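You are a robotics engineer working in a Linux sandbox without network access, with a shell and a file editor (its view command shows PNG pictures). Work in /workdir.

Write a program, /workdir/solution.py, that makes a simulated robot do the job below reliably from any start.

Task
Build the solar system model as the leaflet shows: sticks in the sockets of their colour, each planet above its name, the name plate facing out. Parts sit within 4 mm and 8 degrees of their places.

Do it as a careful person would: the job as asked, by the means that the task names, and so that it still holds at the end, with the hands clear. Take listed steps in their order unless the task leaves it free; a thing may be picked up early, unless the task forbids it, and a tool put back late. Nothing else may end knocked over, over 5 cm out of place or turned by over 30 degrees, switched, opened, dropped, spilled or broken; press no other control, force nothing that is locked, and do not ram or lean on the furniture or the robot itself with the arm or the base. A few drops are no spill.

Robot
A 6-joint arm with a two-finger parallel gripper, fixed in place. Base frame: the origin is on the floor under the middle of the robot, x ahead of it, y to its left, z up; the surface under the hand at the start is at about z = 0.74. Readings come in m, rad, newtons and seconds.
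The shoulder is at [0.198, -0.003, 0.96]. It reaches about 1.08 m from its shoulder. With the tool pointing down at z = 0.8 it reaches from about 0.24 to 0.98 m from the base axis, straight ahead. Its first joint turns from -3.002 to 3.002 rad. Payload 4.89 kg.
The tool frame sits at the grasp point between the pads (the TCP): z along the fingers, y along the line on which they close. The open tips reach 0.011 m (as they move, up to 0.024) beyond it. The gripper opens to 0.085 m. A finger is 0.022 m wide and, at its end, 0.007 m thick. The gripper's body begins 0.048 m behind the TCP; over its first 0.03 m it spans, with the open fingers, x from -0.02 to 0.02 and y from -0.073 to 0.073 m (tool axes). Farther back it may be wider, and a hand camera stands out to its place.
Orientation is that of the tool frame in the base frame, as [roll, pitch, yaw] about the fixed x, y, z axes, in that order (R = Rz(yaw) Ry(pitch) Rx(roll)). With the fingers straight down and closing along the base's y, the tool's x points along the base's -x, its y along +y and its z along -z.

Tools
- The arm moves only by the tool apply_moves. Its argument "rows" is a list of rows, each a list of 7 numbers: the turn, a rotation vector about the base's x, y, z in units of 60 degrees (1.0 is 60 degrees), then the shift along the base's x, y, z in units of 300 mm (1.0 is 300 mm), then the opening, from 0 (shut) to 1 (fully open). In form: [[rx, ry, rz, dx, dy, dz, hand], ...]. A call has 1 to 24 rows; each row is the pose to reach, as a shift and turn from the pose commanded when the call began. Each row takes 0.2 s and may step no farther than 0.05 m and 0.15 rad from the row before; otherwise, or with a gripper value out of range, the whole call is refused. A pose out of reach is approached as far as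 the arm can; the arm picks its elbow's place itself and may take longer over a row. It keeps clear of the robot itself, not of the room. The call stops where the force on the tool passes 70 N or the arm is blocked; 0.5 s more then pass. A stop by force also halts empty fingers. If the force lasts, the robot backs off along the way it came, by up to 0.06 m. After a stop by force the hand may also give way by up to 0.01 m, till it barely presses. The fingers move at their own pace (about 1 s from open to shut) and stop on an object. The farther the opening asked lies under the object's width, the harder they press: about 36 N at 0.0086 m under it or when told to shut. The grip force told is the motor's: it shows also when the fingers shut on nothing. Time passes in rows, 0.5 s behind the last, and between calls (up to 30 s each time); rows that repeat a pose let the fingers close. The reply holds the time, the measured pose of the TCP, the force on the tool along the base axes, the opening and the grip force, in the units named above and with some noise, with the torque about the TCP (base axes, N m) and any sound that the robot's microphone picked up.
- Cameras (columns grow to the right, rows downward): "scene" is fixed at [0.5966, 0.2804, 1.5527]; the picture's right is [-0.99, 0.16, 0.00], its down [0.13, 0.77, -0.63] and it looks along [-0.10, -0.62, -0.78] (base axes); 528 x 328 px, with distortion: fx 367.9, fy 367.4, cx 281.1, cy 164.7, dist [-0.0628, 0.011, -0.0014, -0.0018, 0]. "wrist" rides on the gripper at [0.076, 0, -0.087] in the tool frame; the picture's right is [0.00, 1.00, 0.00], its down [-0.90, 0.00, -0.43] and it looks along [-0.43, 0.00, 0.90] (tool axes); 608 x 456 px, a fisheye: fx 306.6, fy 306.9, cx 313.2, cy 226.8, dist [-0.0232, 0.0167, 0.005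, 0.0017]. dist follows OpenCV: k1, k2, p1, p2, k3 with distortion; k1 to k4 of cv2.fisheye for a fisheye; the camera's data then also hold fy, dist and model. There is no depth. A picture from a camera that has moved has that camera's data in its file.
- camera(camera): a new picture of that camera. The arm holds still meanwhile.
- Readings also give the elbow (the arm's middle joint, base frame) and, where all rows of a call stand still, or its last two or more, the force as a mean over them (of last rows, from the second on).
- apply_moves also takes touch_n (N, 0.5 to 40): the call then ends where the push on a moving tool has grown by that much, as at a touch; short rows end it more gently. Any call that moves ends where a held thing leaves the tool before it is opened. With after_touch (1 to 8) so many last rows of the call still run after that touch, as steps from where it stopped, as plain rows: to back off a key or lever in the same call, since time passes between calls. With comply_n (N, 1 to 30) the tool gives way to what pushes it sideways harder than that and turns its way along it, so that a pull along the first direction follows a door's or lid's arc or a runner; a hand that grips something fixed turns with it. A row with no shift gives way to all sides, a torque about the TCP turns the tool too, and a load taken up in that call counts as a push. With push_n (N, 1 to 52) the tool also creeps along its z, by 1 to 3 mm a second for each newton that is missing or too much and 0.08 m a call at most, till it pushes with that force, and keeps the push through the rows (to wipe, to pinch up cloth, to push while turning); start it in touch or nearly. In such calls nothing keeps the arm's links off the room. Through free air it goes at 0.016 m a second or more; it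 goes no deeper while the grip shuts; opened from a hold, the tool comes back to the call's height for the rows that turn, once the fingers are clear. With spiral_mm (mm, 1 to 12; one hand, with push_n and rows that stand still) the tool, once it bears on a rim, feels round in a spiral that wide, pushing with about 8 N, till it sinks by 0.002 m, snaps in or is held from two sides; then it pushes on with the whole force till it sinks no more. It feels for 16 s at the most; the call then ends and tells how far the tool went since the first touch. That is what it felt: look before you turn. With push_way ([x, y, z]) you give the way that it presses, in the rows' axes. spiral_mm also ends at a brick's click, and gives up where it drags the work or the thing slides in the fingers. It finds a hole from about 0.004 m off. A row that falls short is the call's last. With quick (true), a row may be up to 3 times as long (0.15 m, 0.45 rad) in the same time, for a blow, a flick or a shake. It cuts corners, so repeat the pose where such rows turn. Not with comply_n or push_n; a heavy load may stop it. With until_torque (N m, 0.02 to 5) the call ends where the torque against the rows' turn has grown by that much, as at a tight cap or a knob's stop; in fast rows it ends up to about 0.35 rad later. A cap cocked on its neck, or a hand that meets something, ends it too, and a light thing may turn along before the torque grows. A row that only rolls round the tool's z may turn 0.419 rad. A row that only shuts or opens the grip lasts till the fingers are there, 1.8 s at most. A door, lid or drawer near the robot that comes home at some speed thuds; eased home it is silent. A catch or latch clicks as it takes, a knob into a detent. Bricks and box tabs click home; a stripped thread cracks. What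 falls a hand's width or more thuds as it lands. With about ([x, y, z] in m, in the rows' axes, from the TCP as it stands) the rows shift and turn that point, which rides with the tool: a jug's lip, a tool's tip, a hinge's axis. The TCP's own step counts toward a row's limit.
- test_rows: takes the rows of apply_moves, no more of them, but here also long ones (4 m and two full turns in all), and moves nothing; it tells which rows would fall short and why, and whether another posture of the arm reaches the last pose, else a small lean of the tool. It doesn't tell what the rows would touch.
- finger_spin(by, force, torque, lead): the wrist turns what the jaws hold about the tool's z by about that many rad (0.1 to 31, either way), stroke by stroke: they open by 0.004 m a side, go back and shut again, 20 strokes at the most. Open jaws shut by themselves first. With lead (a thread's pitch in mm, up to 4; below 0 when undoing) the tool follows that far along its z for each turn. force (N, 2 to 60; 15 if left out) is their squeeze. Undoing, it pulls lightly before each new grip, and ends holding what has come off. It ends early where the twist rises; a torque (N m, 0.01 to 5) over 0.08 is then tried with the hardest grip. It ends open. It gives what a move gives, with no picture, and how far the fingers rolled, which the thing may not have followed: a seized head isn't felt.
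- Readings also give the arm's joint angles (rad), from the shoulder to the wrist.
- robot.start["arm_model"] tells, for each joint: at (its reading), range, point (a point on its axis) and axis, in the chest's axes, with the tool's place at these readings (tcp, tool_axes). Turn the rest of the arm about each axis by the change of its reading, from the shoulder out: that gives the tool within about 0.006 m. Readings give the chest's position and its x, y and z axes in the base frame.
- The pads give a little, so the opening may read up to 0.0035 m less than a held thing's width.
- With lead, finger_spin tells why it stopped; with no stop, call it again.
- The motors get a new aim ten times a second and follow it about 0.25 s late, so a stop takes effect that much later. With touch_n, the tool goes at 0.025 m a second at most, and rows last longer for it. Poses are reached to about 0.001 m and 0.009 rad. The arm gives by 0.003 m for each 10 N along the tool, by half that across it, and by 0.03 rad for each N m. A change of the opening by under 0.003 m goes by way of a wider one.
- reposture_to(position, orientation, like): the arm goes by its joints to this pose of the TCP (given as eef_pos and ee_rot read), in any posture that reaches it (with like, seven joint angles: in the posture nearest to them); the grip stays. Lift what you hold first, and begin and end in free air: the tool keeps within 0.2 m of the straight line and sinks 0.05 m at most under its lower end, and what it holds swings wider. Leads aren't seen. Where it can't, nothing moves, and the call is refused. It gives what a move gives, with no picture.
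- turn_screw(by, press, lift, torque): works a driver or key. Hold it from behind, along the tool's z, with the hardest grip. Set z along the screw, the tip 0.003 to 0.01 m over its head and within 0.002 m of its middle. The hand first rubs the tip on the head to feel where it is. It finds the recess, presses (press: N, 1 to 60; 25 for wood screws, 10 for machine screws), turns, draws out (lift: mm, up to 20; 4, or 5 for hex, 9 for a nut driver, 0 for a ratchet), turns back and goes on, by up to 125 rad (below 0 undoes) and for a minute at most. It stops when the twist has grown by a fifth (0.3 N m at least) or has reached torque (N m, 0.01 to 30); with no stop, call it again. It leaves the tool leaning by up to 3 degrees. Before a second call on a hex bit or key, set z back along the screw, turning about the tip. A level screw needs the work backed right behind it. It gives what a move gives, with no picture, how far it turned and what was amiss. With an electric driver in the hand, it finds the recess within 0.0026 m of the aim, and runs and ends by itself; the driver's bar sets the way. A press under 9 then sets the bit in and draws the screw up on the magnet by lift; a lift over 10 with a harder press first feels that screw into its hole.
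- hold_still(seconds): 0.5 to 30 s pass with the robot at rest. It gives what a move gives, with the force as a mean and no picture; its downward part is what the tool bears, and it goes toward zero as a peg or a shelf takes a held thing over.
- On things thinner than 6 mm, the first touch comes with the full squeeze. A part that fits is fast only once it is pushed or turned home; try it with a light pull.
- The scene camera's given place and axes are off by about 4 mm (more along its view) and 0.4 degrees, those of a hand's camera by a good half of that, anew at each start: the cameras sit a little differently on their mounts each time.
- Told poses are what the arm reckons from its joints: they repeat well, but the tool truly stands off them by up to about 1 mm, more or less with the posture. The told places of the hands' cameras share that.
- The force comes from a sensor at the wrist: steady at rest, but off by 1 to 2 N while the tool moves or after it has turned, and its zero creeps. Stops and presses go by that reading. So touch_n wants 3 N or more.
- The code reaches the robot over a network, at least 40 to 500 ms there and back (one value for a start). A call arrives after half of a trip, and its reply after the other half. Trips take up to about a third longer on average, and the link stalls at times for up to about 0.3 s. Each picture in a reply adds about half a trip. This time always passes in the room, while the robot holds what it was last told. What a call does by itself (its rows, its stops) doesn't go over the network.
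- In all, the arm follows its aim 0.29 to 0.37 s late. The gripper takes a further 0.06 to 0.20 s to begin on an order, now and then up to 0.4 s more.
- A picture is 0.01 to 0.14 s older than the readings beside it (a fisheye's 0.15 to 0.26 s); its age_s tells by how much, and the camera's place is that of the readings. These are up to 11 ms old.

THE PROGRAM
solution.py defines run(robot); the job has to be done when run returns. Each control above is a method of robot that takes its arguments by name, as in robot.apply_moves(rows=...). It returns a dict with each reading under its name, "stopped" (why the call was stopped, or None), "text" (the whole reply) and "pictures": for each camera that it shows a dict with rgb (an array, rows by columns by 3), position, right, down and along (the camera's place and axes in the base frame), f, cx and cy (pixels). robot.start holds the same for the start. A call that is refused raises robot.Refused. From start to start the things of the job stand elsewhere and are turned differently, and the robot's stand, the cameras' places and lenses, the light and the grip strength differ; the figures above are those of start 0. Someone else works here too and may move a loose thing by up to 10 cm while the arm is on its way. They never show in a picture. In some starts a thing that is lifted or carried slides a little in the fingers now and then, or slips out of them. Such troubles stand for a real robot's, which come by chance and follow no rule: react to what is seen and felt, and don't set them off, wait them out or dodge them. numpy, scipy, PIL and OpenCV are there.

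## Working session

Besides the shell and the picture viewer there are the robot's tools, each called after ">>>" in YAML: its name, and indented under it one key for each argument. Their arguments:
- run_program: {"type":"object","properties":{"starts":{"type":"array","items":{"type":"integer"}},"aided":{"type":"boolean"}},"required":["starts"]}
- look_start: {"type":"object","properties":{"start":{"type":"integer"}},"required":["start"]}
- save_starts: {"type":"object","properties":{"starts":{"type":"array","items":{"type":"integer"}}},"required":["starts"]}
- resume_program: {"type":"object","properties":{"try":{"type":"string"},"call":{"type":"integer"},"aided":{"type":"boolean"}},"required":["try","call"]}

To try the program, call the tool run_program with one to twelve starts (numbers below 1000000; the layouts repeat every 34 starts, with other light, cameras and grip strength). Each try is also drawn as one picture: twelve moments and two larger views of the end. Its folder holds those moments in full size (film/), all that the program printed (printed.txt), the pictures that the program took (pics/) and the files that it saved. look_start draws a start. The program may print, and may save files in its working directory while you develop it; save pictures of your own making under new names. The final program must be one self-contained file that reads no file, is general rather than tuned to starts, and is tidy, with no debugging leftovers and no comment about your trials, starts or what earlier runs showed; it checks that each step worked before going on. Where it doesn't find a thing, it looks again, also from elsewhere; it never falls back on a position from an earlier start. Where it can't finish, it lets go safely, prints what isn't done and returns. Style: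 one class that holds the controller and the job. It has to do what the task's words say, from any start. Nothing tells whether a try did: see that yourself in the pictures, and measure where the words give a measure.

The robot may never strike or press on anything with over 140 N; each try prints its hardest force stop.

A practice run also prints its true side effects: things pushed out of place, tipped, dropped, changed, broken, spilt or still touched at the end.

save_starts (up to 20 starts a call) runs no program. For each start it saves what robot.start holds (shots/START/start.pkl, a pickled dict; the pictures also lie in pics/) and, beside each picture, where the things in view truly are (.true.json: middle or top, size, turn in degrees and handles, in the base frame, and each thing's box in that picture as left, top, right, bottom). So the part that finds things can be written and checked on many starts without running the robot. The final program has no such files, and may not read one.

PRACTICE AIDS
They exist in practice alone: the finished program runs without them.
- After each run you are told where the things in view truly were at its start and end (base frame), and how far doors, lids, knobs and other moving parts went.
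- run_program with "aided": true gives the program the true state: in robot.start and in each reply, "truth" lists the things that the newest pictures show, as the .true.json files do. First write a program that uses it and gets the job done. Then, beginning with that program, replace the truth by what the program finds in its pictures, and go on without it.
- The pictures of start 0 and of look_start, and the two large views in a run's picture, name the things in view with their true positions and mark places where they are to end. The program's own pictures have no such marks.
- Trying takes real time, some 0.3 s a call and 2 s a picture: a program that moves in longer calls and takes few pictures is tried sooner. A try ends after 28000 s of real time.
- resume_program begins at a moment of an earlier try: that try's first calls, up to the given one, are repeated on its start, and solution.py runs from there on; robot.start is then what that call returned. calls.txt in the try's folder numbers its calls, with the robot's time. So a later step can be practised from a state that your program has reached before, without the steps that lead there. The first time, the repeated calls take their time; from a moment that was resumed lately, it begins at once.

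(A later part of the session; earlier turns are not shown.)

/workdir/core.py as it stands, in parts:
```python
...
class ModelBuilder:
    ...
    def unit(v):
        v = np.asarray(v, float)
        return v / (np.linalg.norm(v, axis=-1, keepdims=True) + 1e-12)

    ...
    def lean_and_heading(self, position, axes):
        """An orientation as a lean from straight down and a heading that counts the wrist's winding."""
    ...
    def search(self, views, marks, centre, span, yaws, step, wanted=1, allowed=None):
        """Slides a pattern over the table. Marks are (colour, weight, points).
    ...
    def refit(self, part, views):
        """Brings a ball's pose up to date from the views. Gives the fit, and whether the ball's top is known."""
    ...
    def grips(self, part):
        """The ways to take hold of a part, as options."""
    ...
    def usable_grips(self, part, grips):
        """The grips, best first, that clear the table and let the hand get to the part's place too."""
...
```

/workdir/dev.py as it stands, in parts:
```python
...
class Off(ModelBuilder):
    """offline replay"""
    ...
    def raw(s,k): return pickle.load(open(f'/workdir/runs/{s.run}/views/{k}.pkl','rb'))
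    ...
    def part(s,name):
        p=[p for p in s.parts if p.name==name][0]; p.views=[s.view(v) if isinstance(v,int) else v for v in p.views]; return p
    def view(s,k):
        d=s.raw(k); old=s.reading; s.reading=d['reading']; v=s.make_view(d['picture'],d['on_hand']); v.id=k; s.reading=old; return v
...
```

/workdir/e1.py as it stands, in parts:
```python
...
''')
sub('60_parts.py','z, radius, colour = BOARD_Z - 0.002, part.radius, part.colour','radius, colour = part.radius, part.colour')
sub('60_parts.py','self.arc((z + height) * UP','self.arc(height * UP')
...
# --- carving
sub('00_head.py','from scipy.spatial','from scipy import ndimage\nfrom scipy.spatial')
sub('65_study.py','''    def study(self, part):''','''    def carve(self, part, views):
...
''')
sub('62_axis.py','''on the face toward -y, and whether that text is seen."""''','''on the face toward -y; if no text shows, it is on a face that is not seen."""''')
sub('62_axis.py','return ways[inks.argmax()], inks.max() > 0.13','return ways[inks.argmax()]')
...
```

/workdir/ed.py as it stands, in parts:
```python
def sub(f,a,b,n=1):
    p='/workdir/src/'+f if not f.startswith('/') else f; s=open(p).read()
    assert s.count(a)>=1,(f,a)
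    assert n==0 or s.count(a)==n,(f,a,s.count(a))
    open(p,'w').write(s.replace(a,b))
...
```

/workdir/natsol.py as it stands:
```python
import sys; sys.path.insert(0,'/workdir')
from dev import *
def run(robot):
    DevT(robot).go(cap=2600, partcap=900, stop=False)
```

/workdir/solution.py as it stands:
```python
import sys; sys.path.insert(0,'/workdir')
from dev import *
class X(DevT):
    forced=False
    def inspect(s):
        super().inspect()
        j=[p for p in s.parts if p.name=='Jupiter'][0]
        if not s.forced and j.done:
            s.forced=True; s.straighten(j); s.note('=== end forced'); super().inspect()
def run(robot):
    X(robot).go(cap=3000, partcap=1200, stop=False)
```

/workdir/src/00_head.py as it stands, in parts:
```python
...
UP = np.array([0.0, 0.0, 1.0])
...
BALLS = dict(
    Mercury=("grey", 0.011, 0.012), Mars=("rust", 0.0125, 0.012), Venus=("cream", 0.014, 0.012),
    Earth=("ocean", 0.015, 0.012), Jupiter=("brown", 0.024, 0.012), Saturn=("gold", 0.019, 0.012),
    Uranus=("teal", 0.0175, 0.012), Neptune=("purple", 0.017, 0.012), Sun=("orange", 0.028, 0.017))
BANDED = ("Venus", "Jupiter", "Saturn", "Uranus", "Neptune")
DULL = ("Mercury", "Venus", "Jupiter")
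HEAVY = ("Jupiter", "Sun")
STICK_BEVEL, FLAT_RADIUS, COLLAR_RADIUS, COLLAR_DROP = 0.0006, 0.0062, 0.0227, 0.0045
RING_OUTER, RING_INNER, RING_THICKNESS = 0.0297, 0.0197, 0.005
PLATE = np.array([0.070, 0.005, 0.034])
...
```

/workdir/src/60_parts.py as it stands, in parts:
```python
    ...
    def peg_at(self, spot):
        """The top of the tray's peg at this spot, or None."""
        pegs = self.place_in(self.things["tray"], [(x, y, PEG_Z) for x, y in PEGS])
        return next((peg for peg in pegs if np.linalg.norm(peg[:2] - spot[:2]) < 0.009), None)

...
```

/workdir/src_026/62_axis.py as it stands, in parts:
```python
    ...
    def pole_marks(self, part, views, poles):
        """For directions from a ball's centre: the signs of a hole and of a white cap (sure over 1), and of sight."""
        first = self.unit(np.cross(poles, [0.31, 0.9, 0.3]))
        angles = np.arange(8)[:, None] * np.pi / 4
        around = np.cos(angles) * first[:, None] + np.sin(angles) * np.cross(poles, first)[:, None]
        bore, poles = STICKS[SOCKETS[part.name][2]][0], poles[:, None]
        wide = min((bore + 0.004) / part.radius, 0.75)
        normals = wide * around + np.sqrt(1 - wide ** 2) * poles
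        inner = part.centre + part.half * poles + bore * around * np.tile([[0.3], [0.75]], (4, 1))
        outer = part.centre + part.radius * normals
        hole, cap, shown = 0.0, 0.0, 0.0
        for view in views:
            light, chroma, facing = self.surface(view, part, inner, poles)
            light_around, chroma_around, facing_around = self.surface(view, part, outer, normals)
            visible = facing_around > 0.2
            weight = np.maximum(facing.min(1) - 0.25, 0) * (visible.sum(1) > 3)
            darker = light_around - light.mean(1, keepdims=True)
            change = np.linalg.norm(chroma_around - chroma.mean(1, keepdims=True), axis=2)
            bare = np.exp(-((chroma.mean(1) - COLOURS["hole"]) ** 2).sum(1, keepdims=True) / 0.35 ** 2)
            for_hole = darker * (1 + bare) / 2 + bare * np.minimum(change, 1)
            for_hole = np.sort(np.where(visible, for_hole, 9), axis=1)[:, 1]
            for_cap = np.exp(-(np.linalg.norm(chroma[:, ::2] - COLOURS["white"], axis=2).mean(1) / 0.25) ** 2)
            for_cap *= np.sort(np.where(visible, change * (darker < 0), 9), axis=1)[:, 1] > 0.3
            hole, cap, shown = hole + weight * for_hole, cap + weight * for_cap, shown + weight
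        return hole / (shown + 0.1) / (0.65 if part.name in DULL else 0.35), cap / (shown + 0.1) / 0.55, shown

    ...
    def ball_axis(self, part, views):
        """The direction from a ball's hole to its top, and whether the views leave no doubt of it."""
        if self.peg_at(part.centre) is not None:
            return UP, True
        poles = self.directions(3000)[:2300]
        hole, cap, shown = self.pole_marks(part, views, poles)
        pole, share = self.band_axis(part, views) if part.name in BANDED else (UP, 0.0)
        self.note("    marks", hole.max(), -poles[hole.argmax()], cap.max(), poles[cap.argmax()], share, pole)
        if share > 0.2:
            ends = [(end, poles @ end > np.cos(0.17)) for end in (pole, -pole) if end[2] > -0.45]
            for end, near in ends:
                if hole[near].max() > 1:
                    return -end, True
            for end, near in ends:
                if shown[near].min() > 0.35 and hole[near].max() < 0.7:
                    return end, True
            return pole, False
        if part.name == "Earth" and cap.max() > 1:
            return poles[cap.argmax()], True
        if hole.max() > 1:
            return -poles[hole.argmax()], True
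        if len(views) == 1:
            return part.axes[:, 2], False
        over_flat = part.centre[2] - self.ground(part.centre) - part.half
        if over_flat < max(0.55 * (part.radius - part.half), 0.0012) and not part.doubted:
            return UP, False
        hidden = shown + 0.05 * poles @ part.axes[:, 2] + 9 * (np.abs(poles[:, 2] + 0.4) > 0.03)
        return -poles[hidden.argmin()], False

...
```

```bash
cd /workdir; awk '/=== install Sun/{n++} n==1' runs/029_start203/log.txt | grep "marks\|refit" | cut -c1-120 | head -12; grep "candidate Sun" runs/034_start211/log.txt | head -1 | cut -c1-100; cat > t1.py <<'E'
import re,glob,collections,numpy as np
D=collections.defaultdict(list)
for f in sorted(glob.glob('runs/02[4-9]_*/log.txt')+glob.glob('runs/034*/log.txt')):
    L=open(f).read().split('\n'); last=None
    for i,l in enumerate(L):
        m=re.search(r'marks (\S+) \[(.*?)\]',l)
        if m: last=(float(m.group(1)),float(m.group(2).split()[2]),i)
        m=re.search(r'refit (Sun|Mercury|Mars|Earth) (\d) .* (True|False) ',l)
        if m and last and last[2]==i-1 and m.group(3)=='False' and not re.search('refit|marks|unreach',L[i+1]): D[m.group(1)].append((round(last[0],2),round(last[1],1),f[5:17]))
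for n,v in D.items(): print(n,len(v),sorted(v)[::-1][:9])
E
python3 t1.py
```

```text
[995s v101]     marks 1.4914 [ 0.149   0.4411 -0.885 ] 0.0009 [ 0.1311 -0.391   0.911 ] 0.0000 [0. 0. 1.]
[995s v101]   refit Sun 1 [ 0.3875 -0.6934  0.7671] [ 0.149   0.4411 -0.885 ] True 0.7000 0.1899
[1006s v102]     marks 0.9806 [ 0.3516  0.6388 -0.6843] 0.0014 [ 0.324  -0.9125 -0.2497] 0.0000 [0. 0. 1.]
[1006s v102]   refit Sun 2 [ 0.3875 -0.6933  0.7672] [0. 0. 1.] False 0.8421 0.2941
[1012s v103]     marks 0.9571 [ 0.2436  0.5945 -0.7663] 0.0011 [ 0.2002 -0.951  -0.2357] 0.0000 [0. 0. 1.]
[1012s v103]   refit Sun 3 [ 0.3876 -0.6934  0.7673] [0. 0. 1.] False 0.7258 0.2862
[1018s v104]     marks 0.9850 [ 0.3516  0.6388 -0.6843] 0.0012 [ 0.2002 -0.951  -0.2357] 0.0000 [0. 0. 1.]
[1018s v104]   refit Sun 4 [ 0.3877 -0.6934  0.7674] [0. 0. 1.] False 0.7442 0.2539
[1232s v108]     marks 1.1247 [ 0.0817  0.6695 -0.7383] 0.0000 [-0.0364  0.9841  0.1737] 0.0000 [0. 0. 1.]
[1232s v108]   refit Sun 1 [ 0.4257 -0.5867  0.7669] [ 0.0817  0.6695 -0.7383] True 1.0000 0.3103
[1241s v109]     marks 5.1377 [ 0.144   0.7715 -0.6197] 0.0000 [0.0895 0.1562 0.9837] 0.0000 [0. 0. 1.]
[1241s v109]   refit Sun 2 [ 0.4257 -0.5867  0.7669] [ 0.144   0.7715 -0.6197] True 0.8958 0.3067
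[55s v13]    candidate Sun [ 0.566  -0.2316  0.7772] 0.8237 0.9375 0.8047 1.5267
Mars 31 [(0.92, 0.2, '029_start199'), (0.77, 0.1, '028_start192'), (0.7, -0.2, '028_start189'), (0.67, 0.3, '034_start209'), (0.67, 0.2, '029_start203'), (0.59, 0.3, '024_start107'), (0.55, 0.4, '034_start211'), (0.5, 0.4, '028_start191'), (0.49, 0.2, '026_start176')]
Mercury 31 [(0.69, 0.2, '034_start211'), (0.64, 0.4, '029_start199'), (0.59, 0.3, '026_start174'), (0.58, -0.1, '028_start196'), (0.56, 0.4, '028_start195'), (0.53, 0.4, '029_start202'), (0.52, 0.4, '028_start189'), (0.47, 0.2, '029_start200'), (0.43, 0.3, '029_start203')]
Sun 27 [(0.98, -0.7, '029_start203'), (0.54, 0.5, '034_start211'), (0.51, -0.1, '024_start122'), (0.48, 0.1, '024_start122'), (0.46, -0.0, '028_start191'), (0.42, 0.2, '024_start122'), (0.39, 0.4, '026_start184'), (0.38, 0.5, '026_start174'), (0.38, 0.3, '026_start176')]
Earth 2 [(0.49, -0.8, '026_start188'), (0.18, -0.6, '026_start174')]
```

```bash
cd /workdir; grep -n "DULL" src/*.py; cat > e2.py <<'E'
from ed import *
sub('00_head.py','DULL = ("Mercury", "Venus", "Jupiter")\n','')
sub('00_head.py','HEAVY = ("Jupiter", "Sun")\n','HEAVY = ("Jupiter", "Sun")\nSURE_HOLE = dict(Mercury=0.65, Venus=0.65, Jupiter=0.65, Sun=0.26)  # how plain a hole must be, if not 0.35\n')
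sub('62_axis.py','(0.65 if part.name in DULL else 0.35)','SURE_HOLE.get(part.name, 0.35)')
sub('62_axis.py','''        if self.peg_at(part.centre) is not None:
            return UP, True
''','''        if (peg := self.peg_at(part.centre)) is not None:
            from_mid_hole = part.centre - peg + BALLS[part.name][2] / 2 * UP
            return self.unit(from_mid_hole) if np.hypot(*from_mid_hole[:2]) > 0.004 else UP, True
''')
sub('60_parts.py','np.linalg.norm(peg[:2] - spot[:2]) < 0.009','np.linalg.norm(peg[:2] - spot[:2]) < 0.011')
E
python3 e2.py && ./mk.sh; cat > t1.py <<'E'
from dev import *
import re,glob
# offsets from the peg of every ball that was studied on a peg
rows=[]
for f in sorted(glob.glob('runs/02[4-9]_*/log.txt')+glob.glob('runs/034*/log.txt')):
    run=f.split('/')[1]; L=open(f).read(); o=None
    for m in re.finditer(r'v(\d+)\]   refit (\w+) (\d) (\[.*?\])',L):
        o=o or Off(run); o.things=o.raw(int(m.group(1)))['things']; c=np.array(m.group(4)[1:-1].split(),float); peg=o.peg_at(c)
        if peg is not None: rows.append((round(1000*np.hypot(*(c-peg)[:2]),1),run,m.group(2),m.group(3)))
rows.sort(reverse=True); print(len(rows),rows[:14])
o=Off('034_start211',91); p=o.part('Sun'); o.refit(p,[o.view(90),o.view(91)])
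g=next(iter(o.usable_grips(p,o.grips(p)))); print(g.cost,g.held.direct,g.held.upward,o.lean_and_heading(g.position,g.axes))
E
python3 t1.py
```

```text
src/00_head.py:57:DULL = ("Mercury", "Venus", "Jupiter")
src/62_axis.py:45:        return hole / (shown + 0.1) / (0.65 if part.name in DULL else 0.35), cap / (shown + 0.1) / 0.55, shown
26 [(np.float64(8.2), '034_start211', 'Sun', '2'), (np.float64(8.1), '034_start211', 'Sun', '1'), (np.float64(1.4), '027_start181', 'Jupiter', '2'), (np.float64(1.3), '027_start181', 'Jupiter', '1'), (np.float64(1.2), '026_start181', 'Jupiter', '1'), (np.float64(1.1), '028_start195', 'Sun', '2'), (np.float64(1.1), '028_start195', 'Sun', '1'), (np.float64(0.9), '029_start201', 'Sun', '2'), (np.float64(0.9), '028_start193', 'Saturn', '2'), (np.float64(0.9), '026_start188', 'Sun', '2'), (np.float64(0.8), '029_start201', 'Sun', '1'), (np.float64(0.8), '028_start193', 'Saturn', '1'), (np.float64(0.8), '026_start188', 'Sun', '1'), (np.float64(0.6), '034_start235', 'Sun', '2')]
  refit Sun 2 [ 0.5659 -0.2314  0.7771] [ 0.2983 -0.2983  0.9067] True 0.9583 0.5018
1.08510420110686 False [-0.4067  0.     -0.9135] (array([0., 0., 0.]), np.float64(-0.523713440551741))
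```

```bash
cd /workdir; cat src/40_vision.py src/50_survey.py; cat fin.py mk.sh
```

```text
    # ------------------------------------------------------------------ pictures

    def look(self, camera="wrist"):
        return self.make_view(self.robot.camera(camera=camera)["pictures"][camera], camera == "wrist")

    def make_view(self, picture, on_hand):
        rgb = picture["rgb"].astype(np.float32)
        logs = np.log(cv2.GaussianBlur(rgb, (0, 0), 1.0) + 6)
        view = Bag(lens=picture, on_hand=on_hand, tool=(self.position, self.axes), maps={},
                   sharp=cv2.GaussianBlur(rgb, (0, 0), 0.6), chroma=logs[..., [0, 2]] - logs[..., [1]],
                   light=logs.mean(2), free=np.zeros(rgb.shape[:2], np.float32))
        view.free[3:-3, 3:-3] = 1
        view.grain = np.median(np.linalg.norm(np.diff(view.sharp[60:260:2, 150:450], axis=1), axis=2))
        if on_hand:
            self.mask_hand(view, self.reading["finger_gap"])
        return view

    def mask_hand(self, view, gap):
        """Marks the fingers, the palm and the dark corners as telling nothing."""
        y, z = gap / 2, self.finger_reach(gap)
        pad = [(0.011, y, z), (0.011, y + 0.008, z), (0.011, y + 0.015, z - 0.013),
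               (0.011, y + 0.015, z - 0.04), (0.011, y, z - 0.04)]
        links = [(0.0195, y + 0.001, z - 0.04), (0.0195, y + 0.032, z - 0.042), (0.0195, 0.075, -0.06),
                 (0.0195, 0.075, -0.09), (0.0195, 0.007, -0.08)]
        palm = [(0.021, 0.0, -0.053), (0.021, 0.025, -0.053), (0.03, 0.04, -0.075),
                (0.03, 0.04, -0.1), (0.03, 0.0, -0.1)]
        for shape in (pad, links, palm):
            for side in (1, -1):
                spots = np.vstack([np.array(shape) * [face, side, 1] for face in (1, -1)])
                pixels = self.project(view, view.tool[0] + spots @ view.tool[1].T)
                cv2.fillConvexPoly(view.free, cv2.convexHull(pixels.round().astype(np.int32)), 0)
        rows, columns = np.indices(view.free.shape)
        view.free[np.hypot(columns - view.lens["cx"], rows - view.lens["cy"]) > 1.03 * view.lens["f"]] = 0

    def camera_pose(self, view, mount=None):
        """The camera's place and axes, with the hand camera's mounting error taken out."""
        lens = view.lens
        eye, frame = np.array(lens["position"], float), np.array([lens["right"], lens["down"], lens["along"]], float).T
        if not view.on_hand:
            return eye, frame
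        mount, tool = self.mount if mount is None else mount, view.tool[1]
        return eye + tool @ mount[:3], self.turn(tool @ mount[3:]) @ frame

    def project(self, view, points, mount=None):
        eye, frame = self.camera_pose(view, mount)
        x, y, z = np.moveaxis((points - eye) @ frame, -1, 0)
        lens, k = view.lens, view.lens["dist"]
        if lens["model"] == "fisheye":
            radius = np.hypot(x, y) + 1e-12
            angle = np.arctan2(radius, z)
            square = angle * angle
            scale = angle * (1 + square * (k[0] + square * (k[1] + square * (k[2] + square * k[3])))) / radius
            u, v = x * scale, y * scale
        else:
            x, y = x / np.maximum(z, 1e-3), y / np.maximum(z, 1e-3)
            square = np.minimum(x * x + y * y, 2.0)
            scale = 1 + square * (k[0] + square * (k[1] + square * k[4]))
            u = x * scale + 2 * k[2] * x * y + k[3] * (square + 2 * x * x)
            v = y * scale + 2 * k[3] * x * y + k[2] * (square + 2 * y * y)
        return np.stack([lens["f"] * u + lens["cx"], lens["fy"] * v + lens["cy"]], -1)

    @staticmethod
    def sample(image, pixels, method=cv2.INTER_LINEAR):
        """The image's values at pixels of shape (n, 2) or (n, m, 2); 0 outside it."""
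        grid = np.clip(pixels, -10, 5000).astype(np.float32)
        values = cv2.remap(image, grid if grid.ndim == 3 else grid[None], None, method)
        return values if grid.ndim == 3 else values[0]

    def likeness(self, view, colour):
        """How much each pixel looks like the colour, from 0 to 1. "foreign" is any colour but those of the surfaces."""
        if colour not in view.maps:
            chroma = view.chroma - self.tint

            def bell(name, along=0.25, across=0.13):
                wanted = np.array(COLOURS[name], np.float32)
                size = np.linalg.norm(wanted)
                u, v = wanted / size if size else (1.0, 0.0)
                paler, aside = size - chroma[..., 0] * u - chroma[..., 1] * v, chroma[..., 1] * u - chroma[..., 0] * v
                if size > VIVID:
                    paler = np.maximum(paler, -0.35 * paler)
                return np.exp(-0.5 * ((paler / (0.028 + along * size)) ** 2 + (aside / (0.028 + across * size)) ** 2))

            surfaces = [name for name in ("table", "wood", "navy") if name != colour]
            if colour == "foreign":
                like = np.prod([(1 - bell(name, 0.15, 0.06)) ** 2 for name in surfaces], axis=0)
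            else:
                like = np.maximum(bell(colour), bell(SECOND_SHADE.get(colour, colour)))
                like = like * np.prod([1 - bell(name, 0.06, 0.02) for name in surfaces], axis=0)
            view.maps[colour] = like.astype(np.float32)
        return view.maps[colour]

    def evidence(self, views, colour, points):
        """The likeness at points of shape (n, m, 3), over the views that show them; near views count most."""
        total, weights = 0.0, 1e-3
        for view in views:
            pixels = self.project(view, points)
            weight = self.sample(view.free, pixels) / ((points - self.camera_pose(view)[0]) ** 2).sum(-1)
            total, weights = total + weight * self.sample(self.likeness(view, colour), pixels), weights + weight
        return (total / weights).astype(np.float32)

    @staticmethod
    def plane(centre, count, step, z):
        offsets = np.arange(-count, count + 1) * step
        x, y = np.meshgrid(centre[0] + offsets, centre[1] + offsets, indexing="ij")
        return np.stack([x, y, np.full_like(x, z)], -1)

    def search(self, views, marks, centre, span, yaws, step, wanted=1, allowed=None):
        """Slides a pattern over the table. Marks are (colour, weight, points).

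        Gives the best few (pose, score). With allowed, a test of places, heights count from the ground."""
        count = int(span / step)
        border = int(max(np.hypot(*spots[:, :2].T).max() for _, _, spots in marks) / step) + 2
        dots = [((colour, round(z / 0.004) * 0.004), weight / len(spots), (x, y))
                for colour, weight, spots in marks for x, y, z in spots]
        layers = {}
        for colour, z in {dot[0] for dot in dots}:
            points = self.plane(centre, 2 * (count + border), step / 2, z)
            points[..., 2] += self.ground(points) if allowed else 0
            layers[colour, z] = cv2.GaussianBlur(self.evidence(views, colour, points), (0, 0), 1.0)[::2, ::2].copy()
        places, size = self.plane(centre, count, step, TABLE_Z), 2 * count + 1
        best, best_yaw = np.full((size, size), -9.0), np.zeros((size, size))
        for yaw in yaws:
            cells = np.round([dot[2] for dot in dots] @ self.spin(yaw)[:2, :2].T / step).astype(int) + border
            score = sum(weight * layers[layer][i:i + size, j:j + size]
                        for (layer, weight, _), (i, j) in zip(dots, cells))
            best_yaw[score > best] = yaw
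            best = np.maximum(best, score)
        if allowed:
            best[~allowed(places)] = -9
        found = []
        for _ in range(wanted):
            cell = np.unravel_index(best.argmax(), best.shape)
            found.append((np.array([*places[cell][:2], best_yaw[cell], 0.0]), best[cell]))
            best[np.linalg.norm(places - places[cell], axis=2) < 0.025] = -9
        return found

    @staticmethod
    def in_sight(eye, points, spheres):
        """Which of the points can be seen from the eye past the spheres."""
        rays, spots = points - eye, spheres[:, :3] - eye
        lengths = np.linalg.norm(rays, axis=1, keepdims=True)
        along = (rays / lengths) @ spots.T
        hit = ((spots ** 2).sum(1) - along ** 2 < spheres[:, 3] ** 2) & (along > 0) & (along < lengths)
        return ~hit.any(1)

    def trace(self, view, outline, spheres, mount=None):
        """An outline's pixels, their outward normals, and which of them the view shows past the spheres."""
        pixels = self.project(view, outline[:, :3], mount)
        tangent = self.unit(self.project(view, outline[:, :3] + 1e-4 * outline[:, 3:6], mount) - pixels)
        normal = np.column_stack([-tangent[:, 1], tangent[:, 0]])
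        shown = outline[:, 6] * (np.minimum(*(self.sample(view.free, pixels + k * normal) for k in (-2.5, 2.5))) > 0.9)
        if spheres is not None:
            shown *= self.in_sight(self.camera_pose(view)[0], outline[:, :3], spheres)
        return pixels, normal, shown

    def edge_counts(self, view, outline, colour, shifts, spheres):
        """For each of the shifts, the number of an outline's points that it lays on an edge of the colour."""
        _, normal, shown = self.trace(view, outline, spheres)
        pixels, normal = self.project(view, outline[:, None, :3] + shifts), normal[:, None]
        change = self.sample(view.sharp, pixels + normal) - self.sample(view.sharp, pixels - normal)
        slope, like = np.linalg.norm(change, axis=2), self.likeness(view, colour)
        contrast = self.sample(like, pixels - 3 * normal) - self.sample(like, pixels + 3 * normal)
        return shown @ (slope / (slope + 6 * view.grain) + 0.3 * contrast)

    def find_edges(self, view, outline, colour, reach, mount, spheres):
        """For each point of an outline, the best edge within so many pixels along its normal.

        Rows of (pixel, normal, visible, found, how much more the inside has the colour than the outside)."""
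        pixels, normal, shown = self.trace(view, outline, spheres, mount)
        steps = np.arange(-np.ceil(reach) - 1, np.ceil(reach) + 1.1, 0.5)
        strip = pixels[:, None] + steps[:, None] * normal[:, None]
        profile = self.sample(view.sharp, strip, cv2.INTER_CUBIC)
        slope = np.linalg.norm(profile[:, 2:] - profile[:, :-2], axis=-1)
        steps, strip = steps[1:-1], strip[:, 1:-1]
        merit = np.sqrt(slope) * np.exp(-0.3 * (steps / reach) ** 2)
        contrast = np.zeros_like(merit)
        if colour:
            like, shift = self.likeness(view, colour), 2.2 * normal[:, None]
            contrast = self.sample(like, strip - shift) - self.sample(like, strip + shift)
            merit *= 0.15 + np.clip(contrast, 0, 1)
        peak = (slope[:, 1:-1] >= slope[:, :-2]) & (slope[:, 1:-1] >= slope[:, 2:])
        rows, best = np.arange(len(pixels)), 1 + np.argmax(merit[:, 1:-1] * peak, 1)
        before, at, after = (slope[rows, best + k] for k in (-1, 0, 1))
        offset = steps[best] + 0.25 * np.clip((before - after) / np.minimum(before - 2 * at + after, -1e-6), -1, 1)
        found = shown * peak.any(1) * np.clip(at / view.grain - 1.2, 0, 1)
        return np.column_stack([pixels + offset[:, None] * normal, normal, shown, found, contrast[:, len(steps) // 2]])

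    def fit(self, views, shape, guess, spread, reach, spheres=None, with_mount=False, start=0.0):
        """Fits shape(values, eye) -> [(outline, colour)] to the edges in the views, past the spheres.

        The guess may be off by about reach. With with_mount, the last six values are the camera's mounting
        error. Gives the values, the number of visible points, the share of them on edges and their colour contrast."""
        guess, spread = np.array(guess, float), np.array(spread, float)
        values = guess + start

        def outlines(x):
            mount = x[-6:] if with_mount else None
            return [(view, shape(x, self.camera_pose(view, mount)[0]), mount) for view in views]

        def misses(x):
            pixels = np.vstack([self.project(view, np.vstack([outline[:, :3] for outline, _ in pieces]), mount)
                                for view, pieces, mount in outlines(x)])
            return ((pixels - edges[:, :2]) * edges[:, 2:4]).sum(1)

        for share in (1, 0.7, 0.45, 0.25, 0.1, 0):
            edges, scales = [], []
            for view, pieces, mount in outlines(values):
                distance = np.linalg.norm(pieces[0][0][:, :3].mean(0) - self.camera_pose(view)[0])
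                pixels = 2 + share * min(reach * view.lens["f"] / distance, 30)
                for outline, colour in pieces:
                    edges.append(self.find_edges(view, outline, colour, pixels, mount, spheres))
                    scales.append(np.full(len(outline), 0.2 * pixels))
            edges, scales = np.vstack(edges), np.concatenate(scales)
            miss = misses(values)
            slopes = [(misses(values + nudge) - miss) * 100 for nudge in np.diag(spread) / 100]
            swelling = np.full(len(miss), 0.3)
            slopes, change = np.column_stack([*slopes, swelling]), np.zeros(len(values) + 1)
            for _ in range(8):
                weights = edges[:, 5] / (1 + ((miss + slopes @ change) / scales) ** 2)
                change = -np.linalg.solve(slopes.T @ (slopes * weights[:, None]) + np.eye(len(change)),
                                          slopes.T @ (weights * miss) + np.append((values - guess) / spread, 0))
            values = values + change[:-1] * spread
        hits, visible = edges[:, 5] * (np.abs(miss + slopes @ change) < 0.8), max(edges[:, 4].sum(), 12)
        contrast = edges[:, 4] @ edges[:, 6] / visible
        return Bag(values=values, visible=visible, share=hits.sum() / visible, contrast=contrast)
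    # ------------------------------------------------------------------ the things on the table

    def thing_marks(self, name):
        """The pattern of colours by which a thing is found."""
        def rim(size, z, count=8):
            return self.polygon(self.corners(*size, z), count)[:, :3]

        def circle(centre, radius, count):
            return self.arc(np.array(centre, float), UP, radius, count)[:, :3]

        if name == "base":
            marks = [("navy", 1, circle([0, 0, DISC_Z], 0.123, 24)), ("navy", -1, circle([0, 0, DISC_Z], 0.152, 24))]
            for colour in ("red", "yellow", "green", "blue"):
                spots = [self.socket_spot(socket, RIM_Z - 0.004) for socket in SOCKETS if SOCKETS[socket][2] == colour]
                marks.append((colour, 0.25, np.array(spots)))
            return marks
        if name == "leaflet":
            sheet = [("paper", 0.25, self.leaflet_spots(np.linspace(-0.2, 0.2, 9), up)) for up in (0.008, 0.285)]
            sheet += [("paper", 0.25, self.leaflet_spots([-0.11, 0.02, 0.06, 0.18], 0.045))]
            discs = [("navy", 0.4, self.leaflet_spots([-0.06, -0.03, 0.10, 0.125], 0.035)),
                     ("navy", 0.4, self.leaflet_spots([-0.18, -0.15, -0.09, 0.0, 0.08, 0.16], 0.205))]
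            before = np.linspace((-0.2, -0.015, TABLE_Z), (0.2, -0.015, TABLE_Z), 9)
            return sheet + discs + [("table", 0.3, before)]
        size = np.array(SIZES[name])
        if name == "table":
            return [("table", weight, rim(size + grown, TABLE_Z, 14))
                    for weight, grown in ((0.5, -0.3), (1.5, -0.04), (-2.5, 0.04), (-1, 0.2))]
        if name == "bin":
            return [("paper", 0.6, rim(size - 0.02, BIN_Z)), ("table", -0.4, rim(size - 0.02, BIN_Z)),
                    ("paper", -0.3, rim(size + 0.05, BIN_Z)), ("cloth", 0.6, rim(size / 3, 0.81, 3))]
        marks = [("wood", 1, rim(size - 0.02, BOARD_Z)), ("wood", -1, rim(size + 0.02, BOARD_Z))]
        if name == "tray":
            return marks + [("cream", 0.25, circle([0, PEDESTAL_Y, 0.76], 0.025, 10))]
        return marks + [(colour, 0.15, np.array([[x, y, 0.785] for c, x, y in CUPS if c == colour]))
                        for colour in ("red", "yellow", "green", "blue")]

    def thing_outline(self, name, pose, eye):
        if name == "base":
            pieces = [(self.arc(self.place_in(pose, [0, 0, DISC_Z]), UP, DISC_RADIUS, 100), "navy")]
            filled = [part.seat for part in self.parts if part.done]
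            rims = []
            for socket in SOCKETS:
                top, extra = self.place_in(pose, self.socket_spot(socket, RIM_Z)), 0.002 * (socket == "Sun")
                if socket in filled:
                    rims.append(self.rod_outline(top - 0.02 * UP, top, 0.009 + 1.5 * extra, eye, 5, (False, False)))
                else:
                    rims += [self.arc(top, UP, 0.0051 + extra, 12),
                             self.arc(top, UP, 0.009 + 1.5 * extra, 10, top - eye, 1.4)]
            return pieces + [(np.vstack(rims), None)]
        if name == "leaflet":
            across, up, _ = self.corners(LEAFLET_WIDTH, LEAFLET_HEIGHT, 0, LEAFLET_HEIGHT / 2).T
            corners = self.leaflet_spots(across, up)
            return [(self.polygon(self.place_in(pose, corners), 25), "paper")]
        z, colour = dict(table=(TABLE_Z, "table"), bin=(BIN_Z, "paper")).get(name, (BOARD_Z, "wood"))
        return [(self.polygon(self.place_in(pose, self.corners(*SIZES[name], z)), 25), colour)]

    def fit_thing(self, name, views, pose, reach):
        return self.fit(views, lambda x, eye: self.thing_outline(name, x, eye), pose, [0.01, 0.01, 0.05, 0.0003], reach)

    def find_thing(self, name, views, centre, span, yaws=np.radians(np.arange(0, 360, 4))):
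        """Searches for a thing around a place, first coarsely, and notes its pose. Tells whether it was found."""
        marks = self.thing_marks(name)
        (pose, _), = self.search(views, marks, centre, span, yaws, 0.02 if name == "table" else 0.01)
        (pose, score), = self.search(views, marks, pose, 0.024, pose[2] + np.radians(np.arange(-8, 8.1, 1)), 0.004)
        fit = self.fit_thing(name, views, pose, 0.008)
        self.note("find", name, fit.values, score, fit.share)
        if score < 0.35:
            return False
        self.things[name] = fit.values
        return True

    def bearing(self, spot):
        return np.arctan2(*(spot[:2] - self.arm.hub[:2])[::-1])

    def view_from_above(self, spot):
        """A picture of a spot from high up, as near over it as the arm reaches."""
        heading, distance = self.bearing(spot), np.linalg.norm(spot[:2] - self.arm.hub[:2])
        for radius in np.clip(distance + 0.03, (0.36, 0.45, 0.45), (0.8, 0.72, 0.6)):
            position = np.append(self.arm.hub[:2] + radius * self.spin(heading)[:2, 0], OVERVIEW_Z)
            if self.travel(position, self.downward(heading, np.clip(2.2 * (distance + 0.03 - radius), 0, 0.5) - 0.2)):
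                break
        return self.look()

    def overview(self):
        """Pictures of the whole table top."""
        spots = [(-0.33, -0.15, 0), (-0.02, -0.22, 0), (0.15, 0.02, 0), (0.44, 0.06, 0), (0.4, -0.22, 0)]
        spots = self.place_in(self.things["table"], spots)
        if np.linalg.norm(spots[-1, :2] - self.position[:2]) < np.linalg.norm(spots[0, :2] - self.position[:2]):
            spots = spots[::-1]
        return [self.view_from_above(spot) for spot in spots]

    def table_tint(self, views):
        """The colour that the table around the base has in these views."""
        spots = self.arc(self.place_in(self.things["base"], [0, 0, TABLE_Z]), UP, DISC_RADIUS + 0.03, 300)[:, :3]
        seen = [self.project(view, spots) for view in views]
        tints = np.vstack([self.sample(view.chroma, pixels)[self.sample(view.free, pixels) > 0.9]
                           for view, pixels in zip(views, seen)])
        tint = np.array(TABLE_TINT)
        for reach in (0.15, 0.1, 0.06, 0.04):
            near = np.linalg.norm(tints - tint, axis=1) < reach
            tint = np.median(tints[near], 0) if near.sum() > 10 else tint
        return tint.astype(np.float32)

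    def balance_colours(self, views):
        """Takes the table's colour in the hand camera as the reference, and matches the scene camera to it."""
        self.tint = self.table_tint([view for view in views if view.on_hand])
        for view in views:
            view.chroma += 0 if view.on_hand else self.tint - self.table_tint([view])
            view.maps.clear()

    def calibrate(self):
        """Looks at the base with the hand turned several ways, which tells how the camera sits on the hand."""
        centre = self.place_in(self.things["base"], [0, 0, 0.88])
        away = self.bearing(centre) - 0.25
        views = []
        for turn, pitch, rise in ((2.6, 0, 0), (1.3, 0, 0.04), (0, 0, 0), (0, -0.4, 0.08),
                                  (-1.3, 0, 0), (-2.6, 0, 0.04)):
            axes = self.downward(away + turn, pitch)
            if self.travel(centre + rise * UP - 0.01 * axes[:, 0], axes):
                views.append(self.look())
        if len(views) < 3:
            return False
        self.balance_colours(views)
        spread = [0.005, 0.005, 0.02, 0.0004] + [0.003] * 3 + [0.005] * 3
        fit = self.fit(views, lambda x, eye: self.thing_outline("base", x, eye),
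                       np.append(self.things["base"], self.mount), spread, 0.005, with_mount=True)
        self.note("calibrate", fit.values, fit.share, self.tint)
        if fit.share < 0.6:
            return False
        self.things["base"], self.mount = fit.values[:4], fit.values[4:]
        return True

    def survey(self):
        """Finds the table, the base and the other large things. Gives pictures of the whole table, or None."""
        self.rise()
        views = [self.look("scene"), self.look()]
        for bearing in (None, -0.6, 0.4, -1.5, 1.3):
            if bearing is not None:
                views.append(self.view_from_above(self.arm.hub + 0.55 * self.spin(bearing)[:, 0]))
            if self.find_thing("base", views, np.array([0.45, 0.0]), 0.75):
                break
        else:
            return None
        base = self.things["base"]
        views.append(self.view_from_above(base))
        if not self.find_thing("base", views[-1:], base, 0.15):
            return None
        self.balance_colours(views)
        if not self.find_thing("table", views, base, 0.45, np.radians(np.arange(0, 180, 3))):
            return None
        if self.local("table", self.arm.hub)[1] > 0:
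            self.things["table"][2] += np.pi
        views = self.overview()
        self.find_thing("table", views, self.things["table"], 0.1, self.things["table"][2:3])
        table = self.things["table"]
        if not all([self.find_thing(name, views, table, 0.6) for name in ("base", "rack", "tray", "leaflet")]):
            return None
        self.find_thing("bin", views, table, 0.6, table[2] + np.radians([-8, -4, 0, 4, 8, 82, 86, 90, 94, 98]))
        if not self.calibrate():
            return None
        for view in views:
            view.maps.clear()
        for name in ("rack", "tray", "leaflet"):
            self.things[name] = self.fit_thing(name, views, self.things[name], 0.004).values
        return views

"""core.py -> self-contained final program without the notes"""
import re,sys
s=open('/workdir/core.py').read()
s=re.sub(r'\n\n    def note\(self, \*what\):\n        pass\n?','\n',s)
s=re.sub(r'\n *self\.note\(.*','',s)
s=re.sub(r'\n{3,}(    [#@d])',r'\n\n\1',s)
s=re.sub(r'([^\n])\n(    # -----)',r'\1\n\n\2',s)
compile(s,'solution.py','exec'); open(sys.argv[1] if len(sys.argv)>1 else '/workdir/solution.py','w').write(s)
print(len(s.split('\n')),'lines; longest',max(map(len,s.split('\n'))))
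#!/bin/bash
cd /workdir; cat src/[0-9]*.py > core.py; python3 -c "import core"
```

```bash
cd /workdir; python3 fin.py final_check.py; python3 - <<'E'
import ast,re,collections
src=open('/workdir/final_check.py').read(); t=ast.parse(src)
names=collections.Counter(re.findall(r'\b\w+\b',src))
for n in ast.walk(t):
    if isinstance(n,ast.FunctionDef):
        if names[n.name]<2: print('unused def',n.name)
        st={x.id for x in ast.walk(n) if isinstance(x,ast.Name) and isinstance(x.ctx,ast.Store)}|{a.arg for a in n.args.args}
        ld={x.id for x in ast.walk(n) if isinstance(x,ast.Name) and isinstance(x.ctx,ast.Load)}
        if st-ld-{'_','self'}: print(n.name,'unused',st-ld-{'_'})
for n in t.body:
    if isinstance(n,ast.Assign):
        for x in ast.walk(n.targets[0]):
            if isinstance(x,ast.Name) and names[x.id]<2: print('unused const',x.id)
print([i+1 for i,l in enumerate(src.split('\n')) if len(l)>120])
E
cp natsol.py solution.py; sed -i 's/cap=2600, partcap=900/cap=3500, partcap=1500/' natsol.py solution.py
```

```text
2057 lines; longest 120
unused def __init__
[]
```

>>> run_program:
  starts: [245,206,212,214,224,228]

```text
start 245: the program ran to its end; ended at 1051 s after 542 calls; force stops 0; side effects: none; picture: runs/035_start245/film.png
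truly, at the start (base frame, m): starry model base middle [0.469, 0.161, 0.759], turned -88.0 degrees; red stick middle [0.44, 0.41, 0.773], turned -82.0 degrees; grey planet middle [0.459, -0.076, 0.758], turned -173.0 degrees; yellow stick middle [0.488, 0.467, 0.783], turned -82.0 degrees; cream planet middle [0.308, -0.242, 0.761], turned 125.0 degrees; yellow stick middle [0.427, 0.509, 0.783], turned -82.0 degrees; blue planet middle [0.273, 0.153, 0.754], turned -118.0 degrees; red stick middle [0.502, 0.368, 0.773], turned -82.0 degrees; red planet middle [0.348, -0.012, 0.751], turned 160.0 degrees; green stick middle [0.482, 0.516, 0.793], turned -82.0 degrees; brown planet middle [0.578, -0.314, 0.763], turned 85.0 degrees; planet ring middle [0.337, -0.145, 0.758], turned -90.0 degrees; green stick middle [0.447, 0.36, 0.793], turned -82.0 degrees; yellow planet middle [0.593, -0.056, 0.766], turned -136.0 degrees; blue stick middle [0.434, 0.46, 0.803], turned -82.0 degrees; teal planet middle [0.45, -0.156, 0.765], turned 89.0 degrees
truly, at the end (base frame, m): starry model base middle [0.469, 0.161, 0.759], turned -88.0 degrees; grey planet middle [0.418, 0.18, 0.806], turned -173.0 degrees; cream planet middle [0.495, 0.105, 0.829], turned 126.0 degrees; yellow stick middle [0.494, 0.227, 0.793], turned -82.0 degrees; blue planet middle [0.494, 0.226, 0.83], turned -118.0 degrees; red planet middle [0.396, 0.128, 0.807], turned 161.0 degrees; green stick middle [0.553, 0.13, 0.803], turned -83.0 degrees; brown planet middle [0.552, 0.13, 0.859], turned 85.0 degrees; planet ring middle [0.429, 0.252, 0.853], turned 15.0 degrees; green stick middle [0.428, 0.252, 0.803], turned -82.0 degrees; yellow planet middle [0.429, 0.252, 0.854], turned -135.0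 degrees; blue stick middle [0.576, 0.21, 0.813], turned -82.0 degrees; teal planet middle [0.431, 0.061, 0.873], turned 89.0 degrees; blue stick middle [0.431, 0.061, 0.813], turned -98.0 degrees; purple planet middle [0.576, 0.21, 0.872], turned -138.0 degrees; white post middle [0.469, 0.162, 0.823], turned -83.0 degrees
The model is complete.

start 206: the program ran to its end; ended at 892 s after 546 calls; force stops 0; side effects: none; picture: runs/035_start206/film.png
truly, at the start (base frame, m): starry model base middle [0.681, -0.073, 0.759], turned -179.0 degrees; red stick middle [0.695, 0.163, 0.773], turned -91.0 degrees; grey planet middle [0.782, -0.566, 0.75], turned 49.0 degrees; yellow stick middle [0.751, 0.212, 0.783], turned -91.0 degrees; cream planet middle [0.536, -0.483, 0.753], turned -131.0 degrees; yellow stick middle [0.697, 0.263, 0.783], turned -91.0 degrees; blue planet middle [0.802, -0.258, 0.754], turned 164.0 degrees; red stick middle [0.749, 0.112, 0.773], turned -91.0 degrees; red planet middle [0.554, -0.331, 0.759], turned -94.0 degrees; green stick middle [0.751, 0.262, 0.793], turned -91.0 degrees; brown planet middle [0.752, -0.326, 0.771], turned -89.0 degrees; planet ring middle [0.587, -0.395, 0.758], turned -90.0 degrees; green stick middle [0.694, 0.113, 0.793], turned -91.0 degrees; yellow planet middle [0.615, -0.317, 0.767], turned 98.0 degrees; blue stick middle [0.696, 0.213, 0.803], turned -91.0 degrees; teal planet middle [0.717, -0.248, 0.757], turned 175.0 degrees
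truly, at the end (base frame, m): starry model base middle [0.681, -0.073, 0.759], turned -179.0 degrees; grey planet middle [0.701, -0.023, 0.806], turned 50.0 degrees; yellow stick middle [0.625, -0.098, 0.793], turned -91.0 degrees; cream planet middle [0.625, -0.098, 0.829], turned -102.0 degrees; blue planet middle [0.746, -0.099, 0.83], turned 165.0 degrees; red planet middle [0.649, 0.0, 0.807], turned -124.0 degrees; green stick middle [0.648, -0.157, 0.803], turned -91.0 degrees; brown planet middle [0.648, -0.156, 0.859], turned -89.0 degrees; planet ring middle [0.771, -0.034, 0.853], turned -30.0 degrees; green stick middle [0.772, -0.033, 0.803], turned -92.0 degrees; yellow planet middle [0.772, -0.034, 0.854], turned 92.0 degrees; blue stick middle [0.728, -0.181, 0.813], turned -91.0 degrees; teal planet middle [0.581, -0.033, 0.873], turned 172.0 degrees; blue stick middle [0.581, -0.034, 0.813], turned -107.0 degrees; purple planet middle [0.729, -0.181, 0.872], turned 66.0 degrees; white post middle [0.681, -0.073, 0.823], turned -91.0 degrees
The model is complete.

start 212: the program ran to its end; ended at 976 s after 599 calls; force stops 0; side effects: none; picture: runs/035_start212/film.png
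truly, at the start (base frame, m): starry model base middle [0.549, -0.406, 0.759], turned -137.0 degrees; red stick middle [0.699, -0.216, 0.773], turned -138.0 degrees; grey planet middle [0.417, -0.487, 0.75], turned -158.0 degrees; yellow stick middle [0.773, -0.224, 0.783], turned -138.0 degrees; cream planet middle [0.332, -0.378, 0.753], turned 82.0 degrees; yellow stick middle [0.773, -0.15, 0.783], turned -138.0 degrees; blue planet middle [0.223, -0.59, 0.762], turned 80.0 degrees; red stick middle [0.698, -0.29, 0.773], turned -138.0 degrees; red planet middle [0.194, -0.688, 0.751], turned -126.0 degrees; green stick middle [0.81, -0.191, 0.793], turned -138.0 degrees; brown planet middle [0.305, -0.576, 0.771], turned -146.0 degrees; planet ring middle [0.242, -0.518, 0.758], turned -135.0 degrees; green stick middle [0.661, -0.249, 0.793], turned -138.0 degrees; yellow planet middle [0.533, -0.716, 0.758], turned -18.0 degrees; blue stick middle [0.736, -0.183, 0.803], turned -138.0 degrees; teal planet middle [0.149, -0.534, 0.757], turned 23.0 degrees
truly, at the end (base frame, m): starry model base middle [0.549, -0.406, 0.759], turned -137.0 degrees; grey planet middle [0.53, -0.355, 0.806], turned -133.0 degrees; yellow stick middle [0.524, -0.462, 0.793], turned -139.0 degrees; cream planet middle [0.524, -0.462, 0.829], turned 82.0 degrees; yellow stick middle [0.615, -0.381, 0.793], turned -139.0 degrees; blue planet middle [0.614, -0.381, 0.83], turned 126.0 degrees; red planet middle [0.476, -0.373, 0.807], turned -126.0 degrees; green stick middle [0.582, -0.489, 0.803], turned -139.0 degrees; brown planet middle [0.584, -0.489, 0.859], turned -146.0 degrees; planet ring middle [0.59, -0.314, 0.853], turned -60.0 degrees; green stick middle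 [0.59, -0.315, 0.803], turned -139.0 degrees; yellow planet middle [0.59, -0.315, 0.854], turned 3.0 degrees; blue stick middle [0.656, -0.453, 0.813], turned -139.0 degrees; teal planet middle [0.448, -0.445, 0.873], turned 24.0 degrees; blue stick middle [0.448, -0.444, 0.813], turned -138.0 degrees; purple planet middle [0.656, -0.453, 0.872], turned 36.0 degrees
The model is complete.

start 214: the program ran to its end; ended at 1127 s after 694 calls; force stops 0; side effects: none; picture: runs/035_start214/film.png
truly, at the start (base frame, m): starry model base middle [0.505, -0.436, 0.759], turned -131.0 degrees; red stick middle [0.662, -0.223, 0.773], turned -128.0 degrees; grey planet middle [0.173, -0.605, 0.758], turned -2.0 degrees; yellow stick middle [0.737, -0.218, 0.783], turned -128.0 degrees; cream planet middle [0.165, -0.779, 0.754], turned 127.0 degrees; yellow stick middle [0.724, -0.144, 0.783], turned -128.0 degrees; blue planet middle [0.184, -0.473, 0.754], turned 54.0 degrees; red stick middle [0.675, -0.296, 0.773], turned -128.0 degrees; red planet middle [0.267, -0.852, 0.751], turned -59.0 degrees; green stick middle [0.767, -0.178, 0.793], turned -128.0 degrees; brown planet middle [0.44, -0.743, 0.763], turned -17.0 degrees; planet ring middle [0.206, -0.553, 0.758], turned -135.0 degrees; green stick middle [0.631, -0.262, 0.793], turned -128.0 degrees; yellow planet middle [0.421, -0.654, 0.774], turned -135.0 degrees; blue stick middle [0.693, -0.184, 0.803], turned -128.0 degrees; teal planet middle [0.144, -0.518, 0.757], turned 158.0 degrees
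truly, at the end (base frame, m): starry model base middle [0.505, -0.436, 0.759], turned -131.0 degrees; grey planet middle [0.482, -0.387, 0.806], turned -3.0 degrees; yellow stick middle [0.485, -0.494, 0.793], turned -129.0 degrees; cream planet middle [0.485, -0.495, 0.829], turned 8.0 degrees; yellow stick middle [0.568, -0.405, 0.793], turned -128.0 degrees; blue planet middle [0.568, -0.404, 0.83], turned 54.0 degrees; red planet middle [0.429, -0.411, 0.807], turned -179.0 degrees; green stick middle [0.545, -0.516, 0.803], turned -128.0 degrees; brown planet middle [0.544, -0.516, 0.859], turned -15.0 degrees; planet ring middle [0.536, -0.343, 0.853], turned -104.0 degrees; green stick middle [0.537, -0.342, 0.803], turned -128.0 degrees; yellow planet middle [0.537, -0.342, 0.854], turned -142.0 degrees; blue stick middle [0.616, -0.474, 0.813], turned -128.0 degrees; teal planet middle [0.408, -0.483, 0.873], turned 158.0 degrees; blue stick middle [0.408, -0.484, 0.813], turned -156.0 degrees; purple planet middle [0.616, -0.474, 0.872], turned -42.0 degrees
The model is complete.

start 224: the program ran to its end; ended at 976 s after 577 calls; force stops 0; side effects: none; picture: runs/035_start224/film.png
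truly, at the start (base frame, m): starry model base middle [0.417, 0.202, 0.759], turned -93.0 degrees; red stick middle [0.406, 0.465, 0.773], turned -97.0 degrees; grey planet middle [0.265, -0.024, 0.75], turned 158.0 degrees; yellow stick middle [0.466, 0.508, 0.783], turned -97.0 degrees; cream planet middle [0.566, -0.266, 0.753], turned 78.0 degrees; yellow stick middle [0.418, 0.564, 0.783], turned -97.0 degrees; blue planet middle [0.451, -0.268, 0.754], turned -66.0 degrees; red stick middle [0.455, 0.409, 0.773], turned -97.0 degrees; red planet middle [0.425, -0.028, 0.759], turned -94.0 degrees; green stick middle [0.472, 0.558, 0.793], turned -97.0 degrees; brown planet middle [0.383, -0.258, 0.763], turned -62.0 degrees; planet ring middle [0.337, -0.095, 0.758], turned -90.0 degrees; green stick middle [0.4, 0.415, 0.793], turned -97.0 degrees; yellow planet middle [0.614, -0.023, 0.76], turned -72.0 degrees; blue stick middle [0.412, 0.514, 0.803], turned -97.0 degrees; teal planet middle [0.344, -0.169, 0.765], turned -171.0 degrees
truly, at the end (base frame, m): starry model base middle [0.417, 0.202, 0.759], turned -93.0 degrees; grey planet middle [0.368, 0.224, 0.806], turned -173.0 degrees; cream planet middle [0.439, 0.144, 0.829], turned 78.0 degrees; yellow stick middle [0.447, 0.265, 0.793], turned -106.0 degrees; blue planet middle [0.447, 0.266, 0.83], turned -50.0 degrees; red planet middle [0.342, 0.175, 0.807], turned -93.0 degrees; green stick middle [0.498, 0.164, 0.803], turned -96.0 degrees; brown planet middle [0.498, 0.165, 0.859], turned -62.0 degrees; planet ring middle [0.384, 0.297, 0.853], turned 1.0 degrees; green stick middle [0.383, 0.296, 0.803], turned -97.0 degrees; yellow planet middle [0.383, 0.296, 0.854], turned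 -30.0 degrees; blue stick middle [0.527, 0.242, 0.813], turned -107.0 degrees; teal planet middle [0.371, 0.105, 0.873], turned -171.0 degrees; blue stick middle [0.371, 0.104, 0.813], turned -86.0 degrees; purple planet middle [0.527, 0.242, 0.872], turned 171.0 degrees; white post middle [0.417, 0.202, 0.823], turned -97.0 degrees
The model is complete.

start 228: the program ran to its end; ended at 1828 s after 949 calls; force stops 0; side effects: none; picture: runs/035_start228/film.png
truly, at the start (base frame, m): starry model base middle [0.46, -0.177, 0.759], turned -141.0 degrees; red stick middle [0.672, -0.023, 0.773], turned -142.0 degrees; grey planet middle [0.268, -0.633, 0.75], turned -143.0 degrees; yellow stick middle [0.745, -0.035, 0.783], turned -142.0 degrees; cream planet middle [0.281, -0.417, 0.761], turned 71.0 degrees; yellow stick middle [0.75, 0.039, 0.783], turned -142.0 degrees; blue planet middle [0.154, -0.55, 0.754], turned -150.0 degrees; red stick middle [0.667, -0.097, 0.773], turned -142.0 degrees; red planet middle [0.115, -0.46, 0.751], turned -8.0 degrees; green stick middle [0.784, -0.004, 0.793], turned -142.0 degrees; brown planet middle [0.505, -0.403, 0.763], turned -146.0 degrees; planet ring middle [0.206, -0.341, 0.758], turned -135.0 degrees; green stick middle [0.633, -0.054, 0.793], turned -142.0 degrees; yellow planet middle [0.485, -0.508, 0.758], turned -54.0 degrees; blue stick middle [0.711, 0.008, 0.803], turned -142.0 degrees; teal planet middle [0.356, -0.341, 0.765], turned 32.0 degrees
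truly, at the end (base frame, m): starry model base middle [0.46, -0.177, 0.759], turned -141.0 degrees; grey planet middle [0.444, -0.125, 0.806], turned 163.0 degrees; yellow stick middle [0.43, -0.231, 0.793], turned -142.0 degrees; cream planet middle [0.431, -0.231, 0.829], turned 73.0 degrees; yellow stick middle [0.527, -0.157, 0.793], turned -142.0 degrees; blue planet middle [0.527, -0.157, 0.83], turned -155.0 degrees; red planet middle [0.389, -0.139, 0.807], turned -9.0 degrees; green stick middle [0.486, -0.263, 0.803], turned -142.0 degrees; brown planet middle [0.487, -0.262, 0.859], turned -146.0 degrees; planet ring middle [0.506, -0.09, 0.853], turned -75.0 degrees; green stick middle [0.507, -0.089, 0.803], turned -142.0 degrees; yellow planet middle [0.507, -0.089, 0.854], turned 131.0 degrees; blue stick middle [0.563, -0.232, 0.813], turned -141.0 degrees; teal planet middle [0.356, -0.208, 0.873], turned 31.0 degrees; blue stick middle [0.356, -0.208, 0.813], turned -141.0 degrees; purple planet middle [0.563, -0.231, 0.872], turned -105.0 degrees
The model is complete.
```

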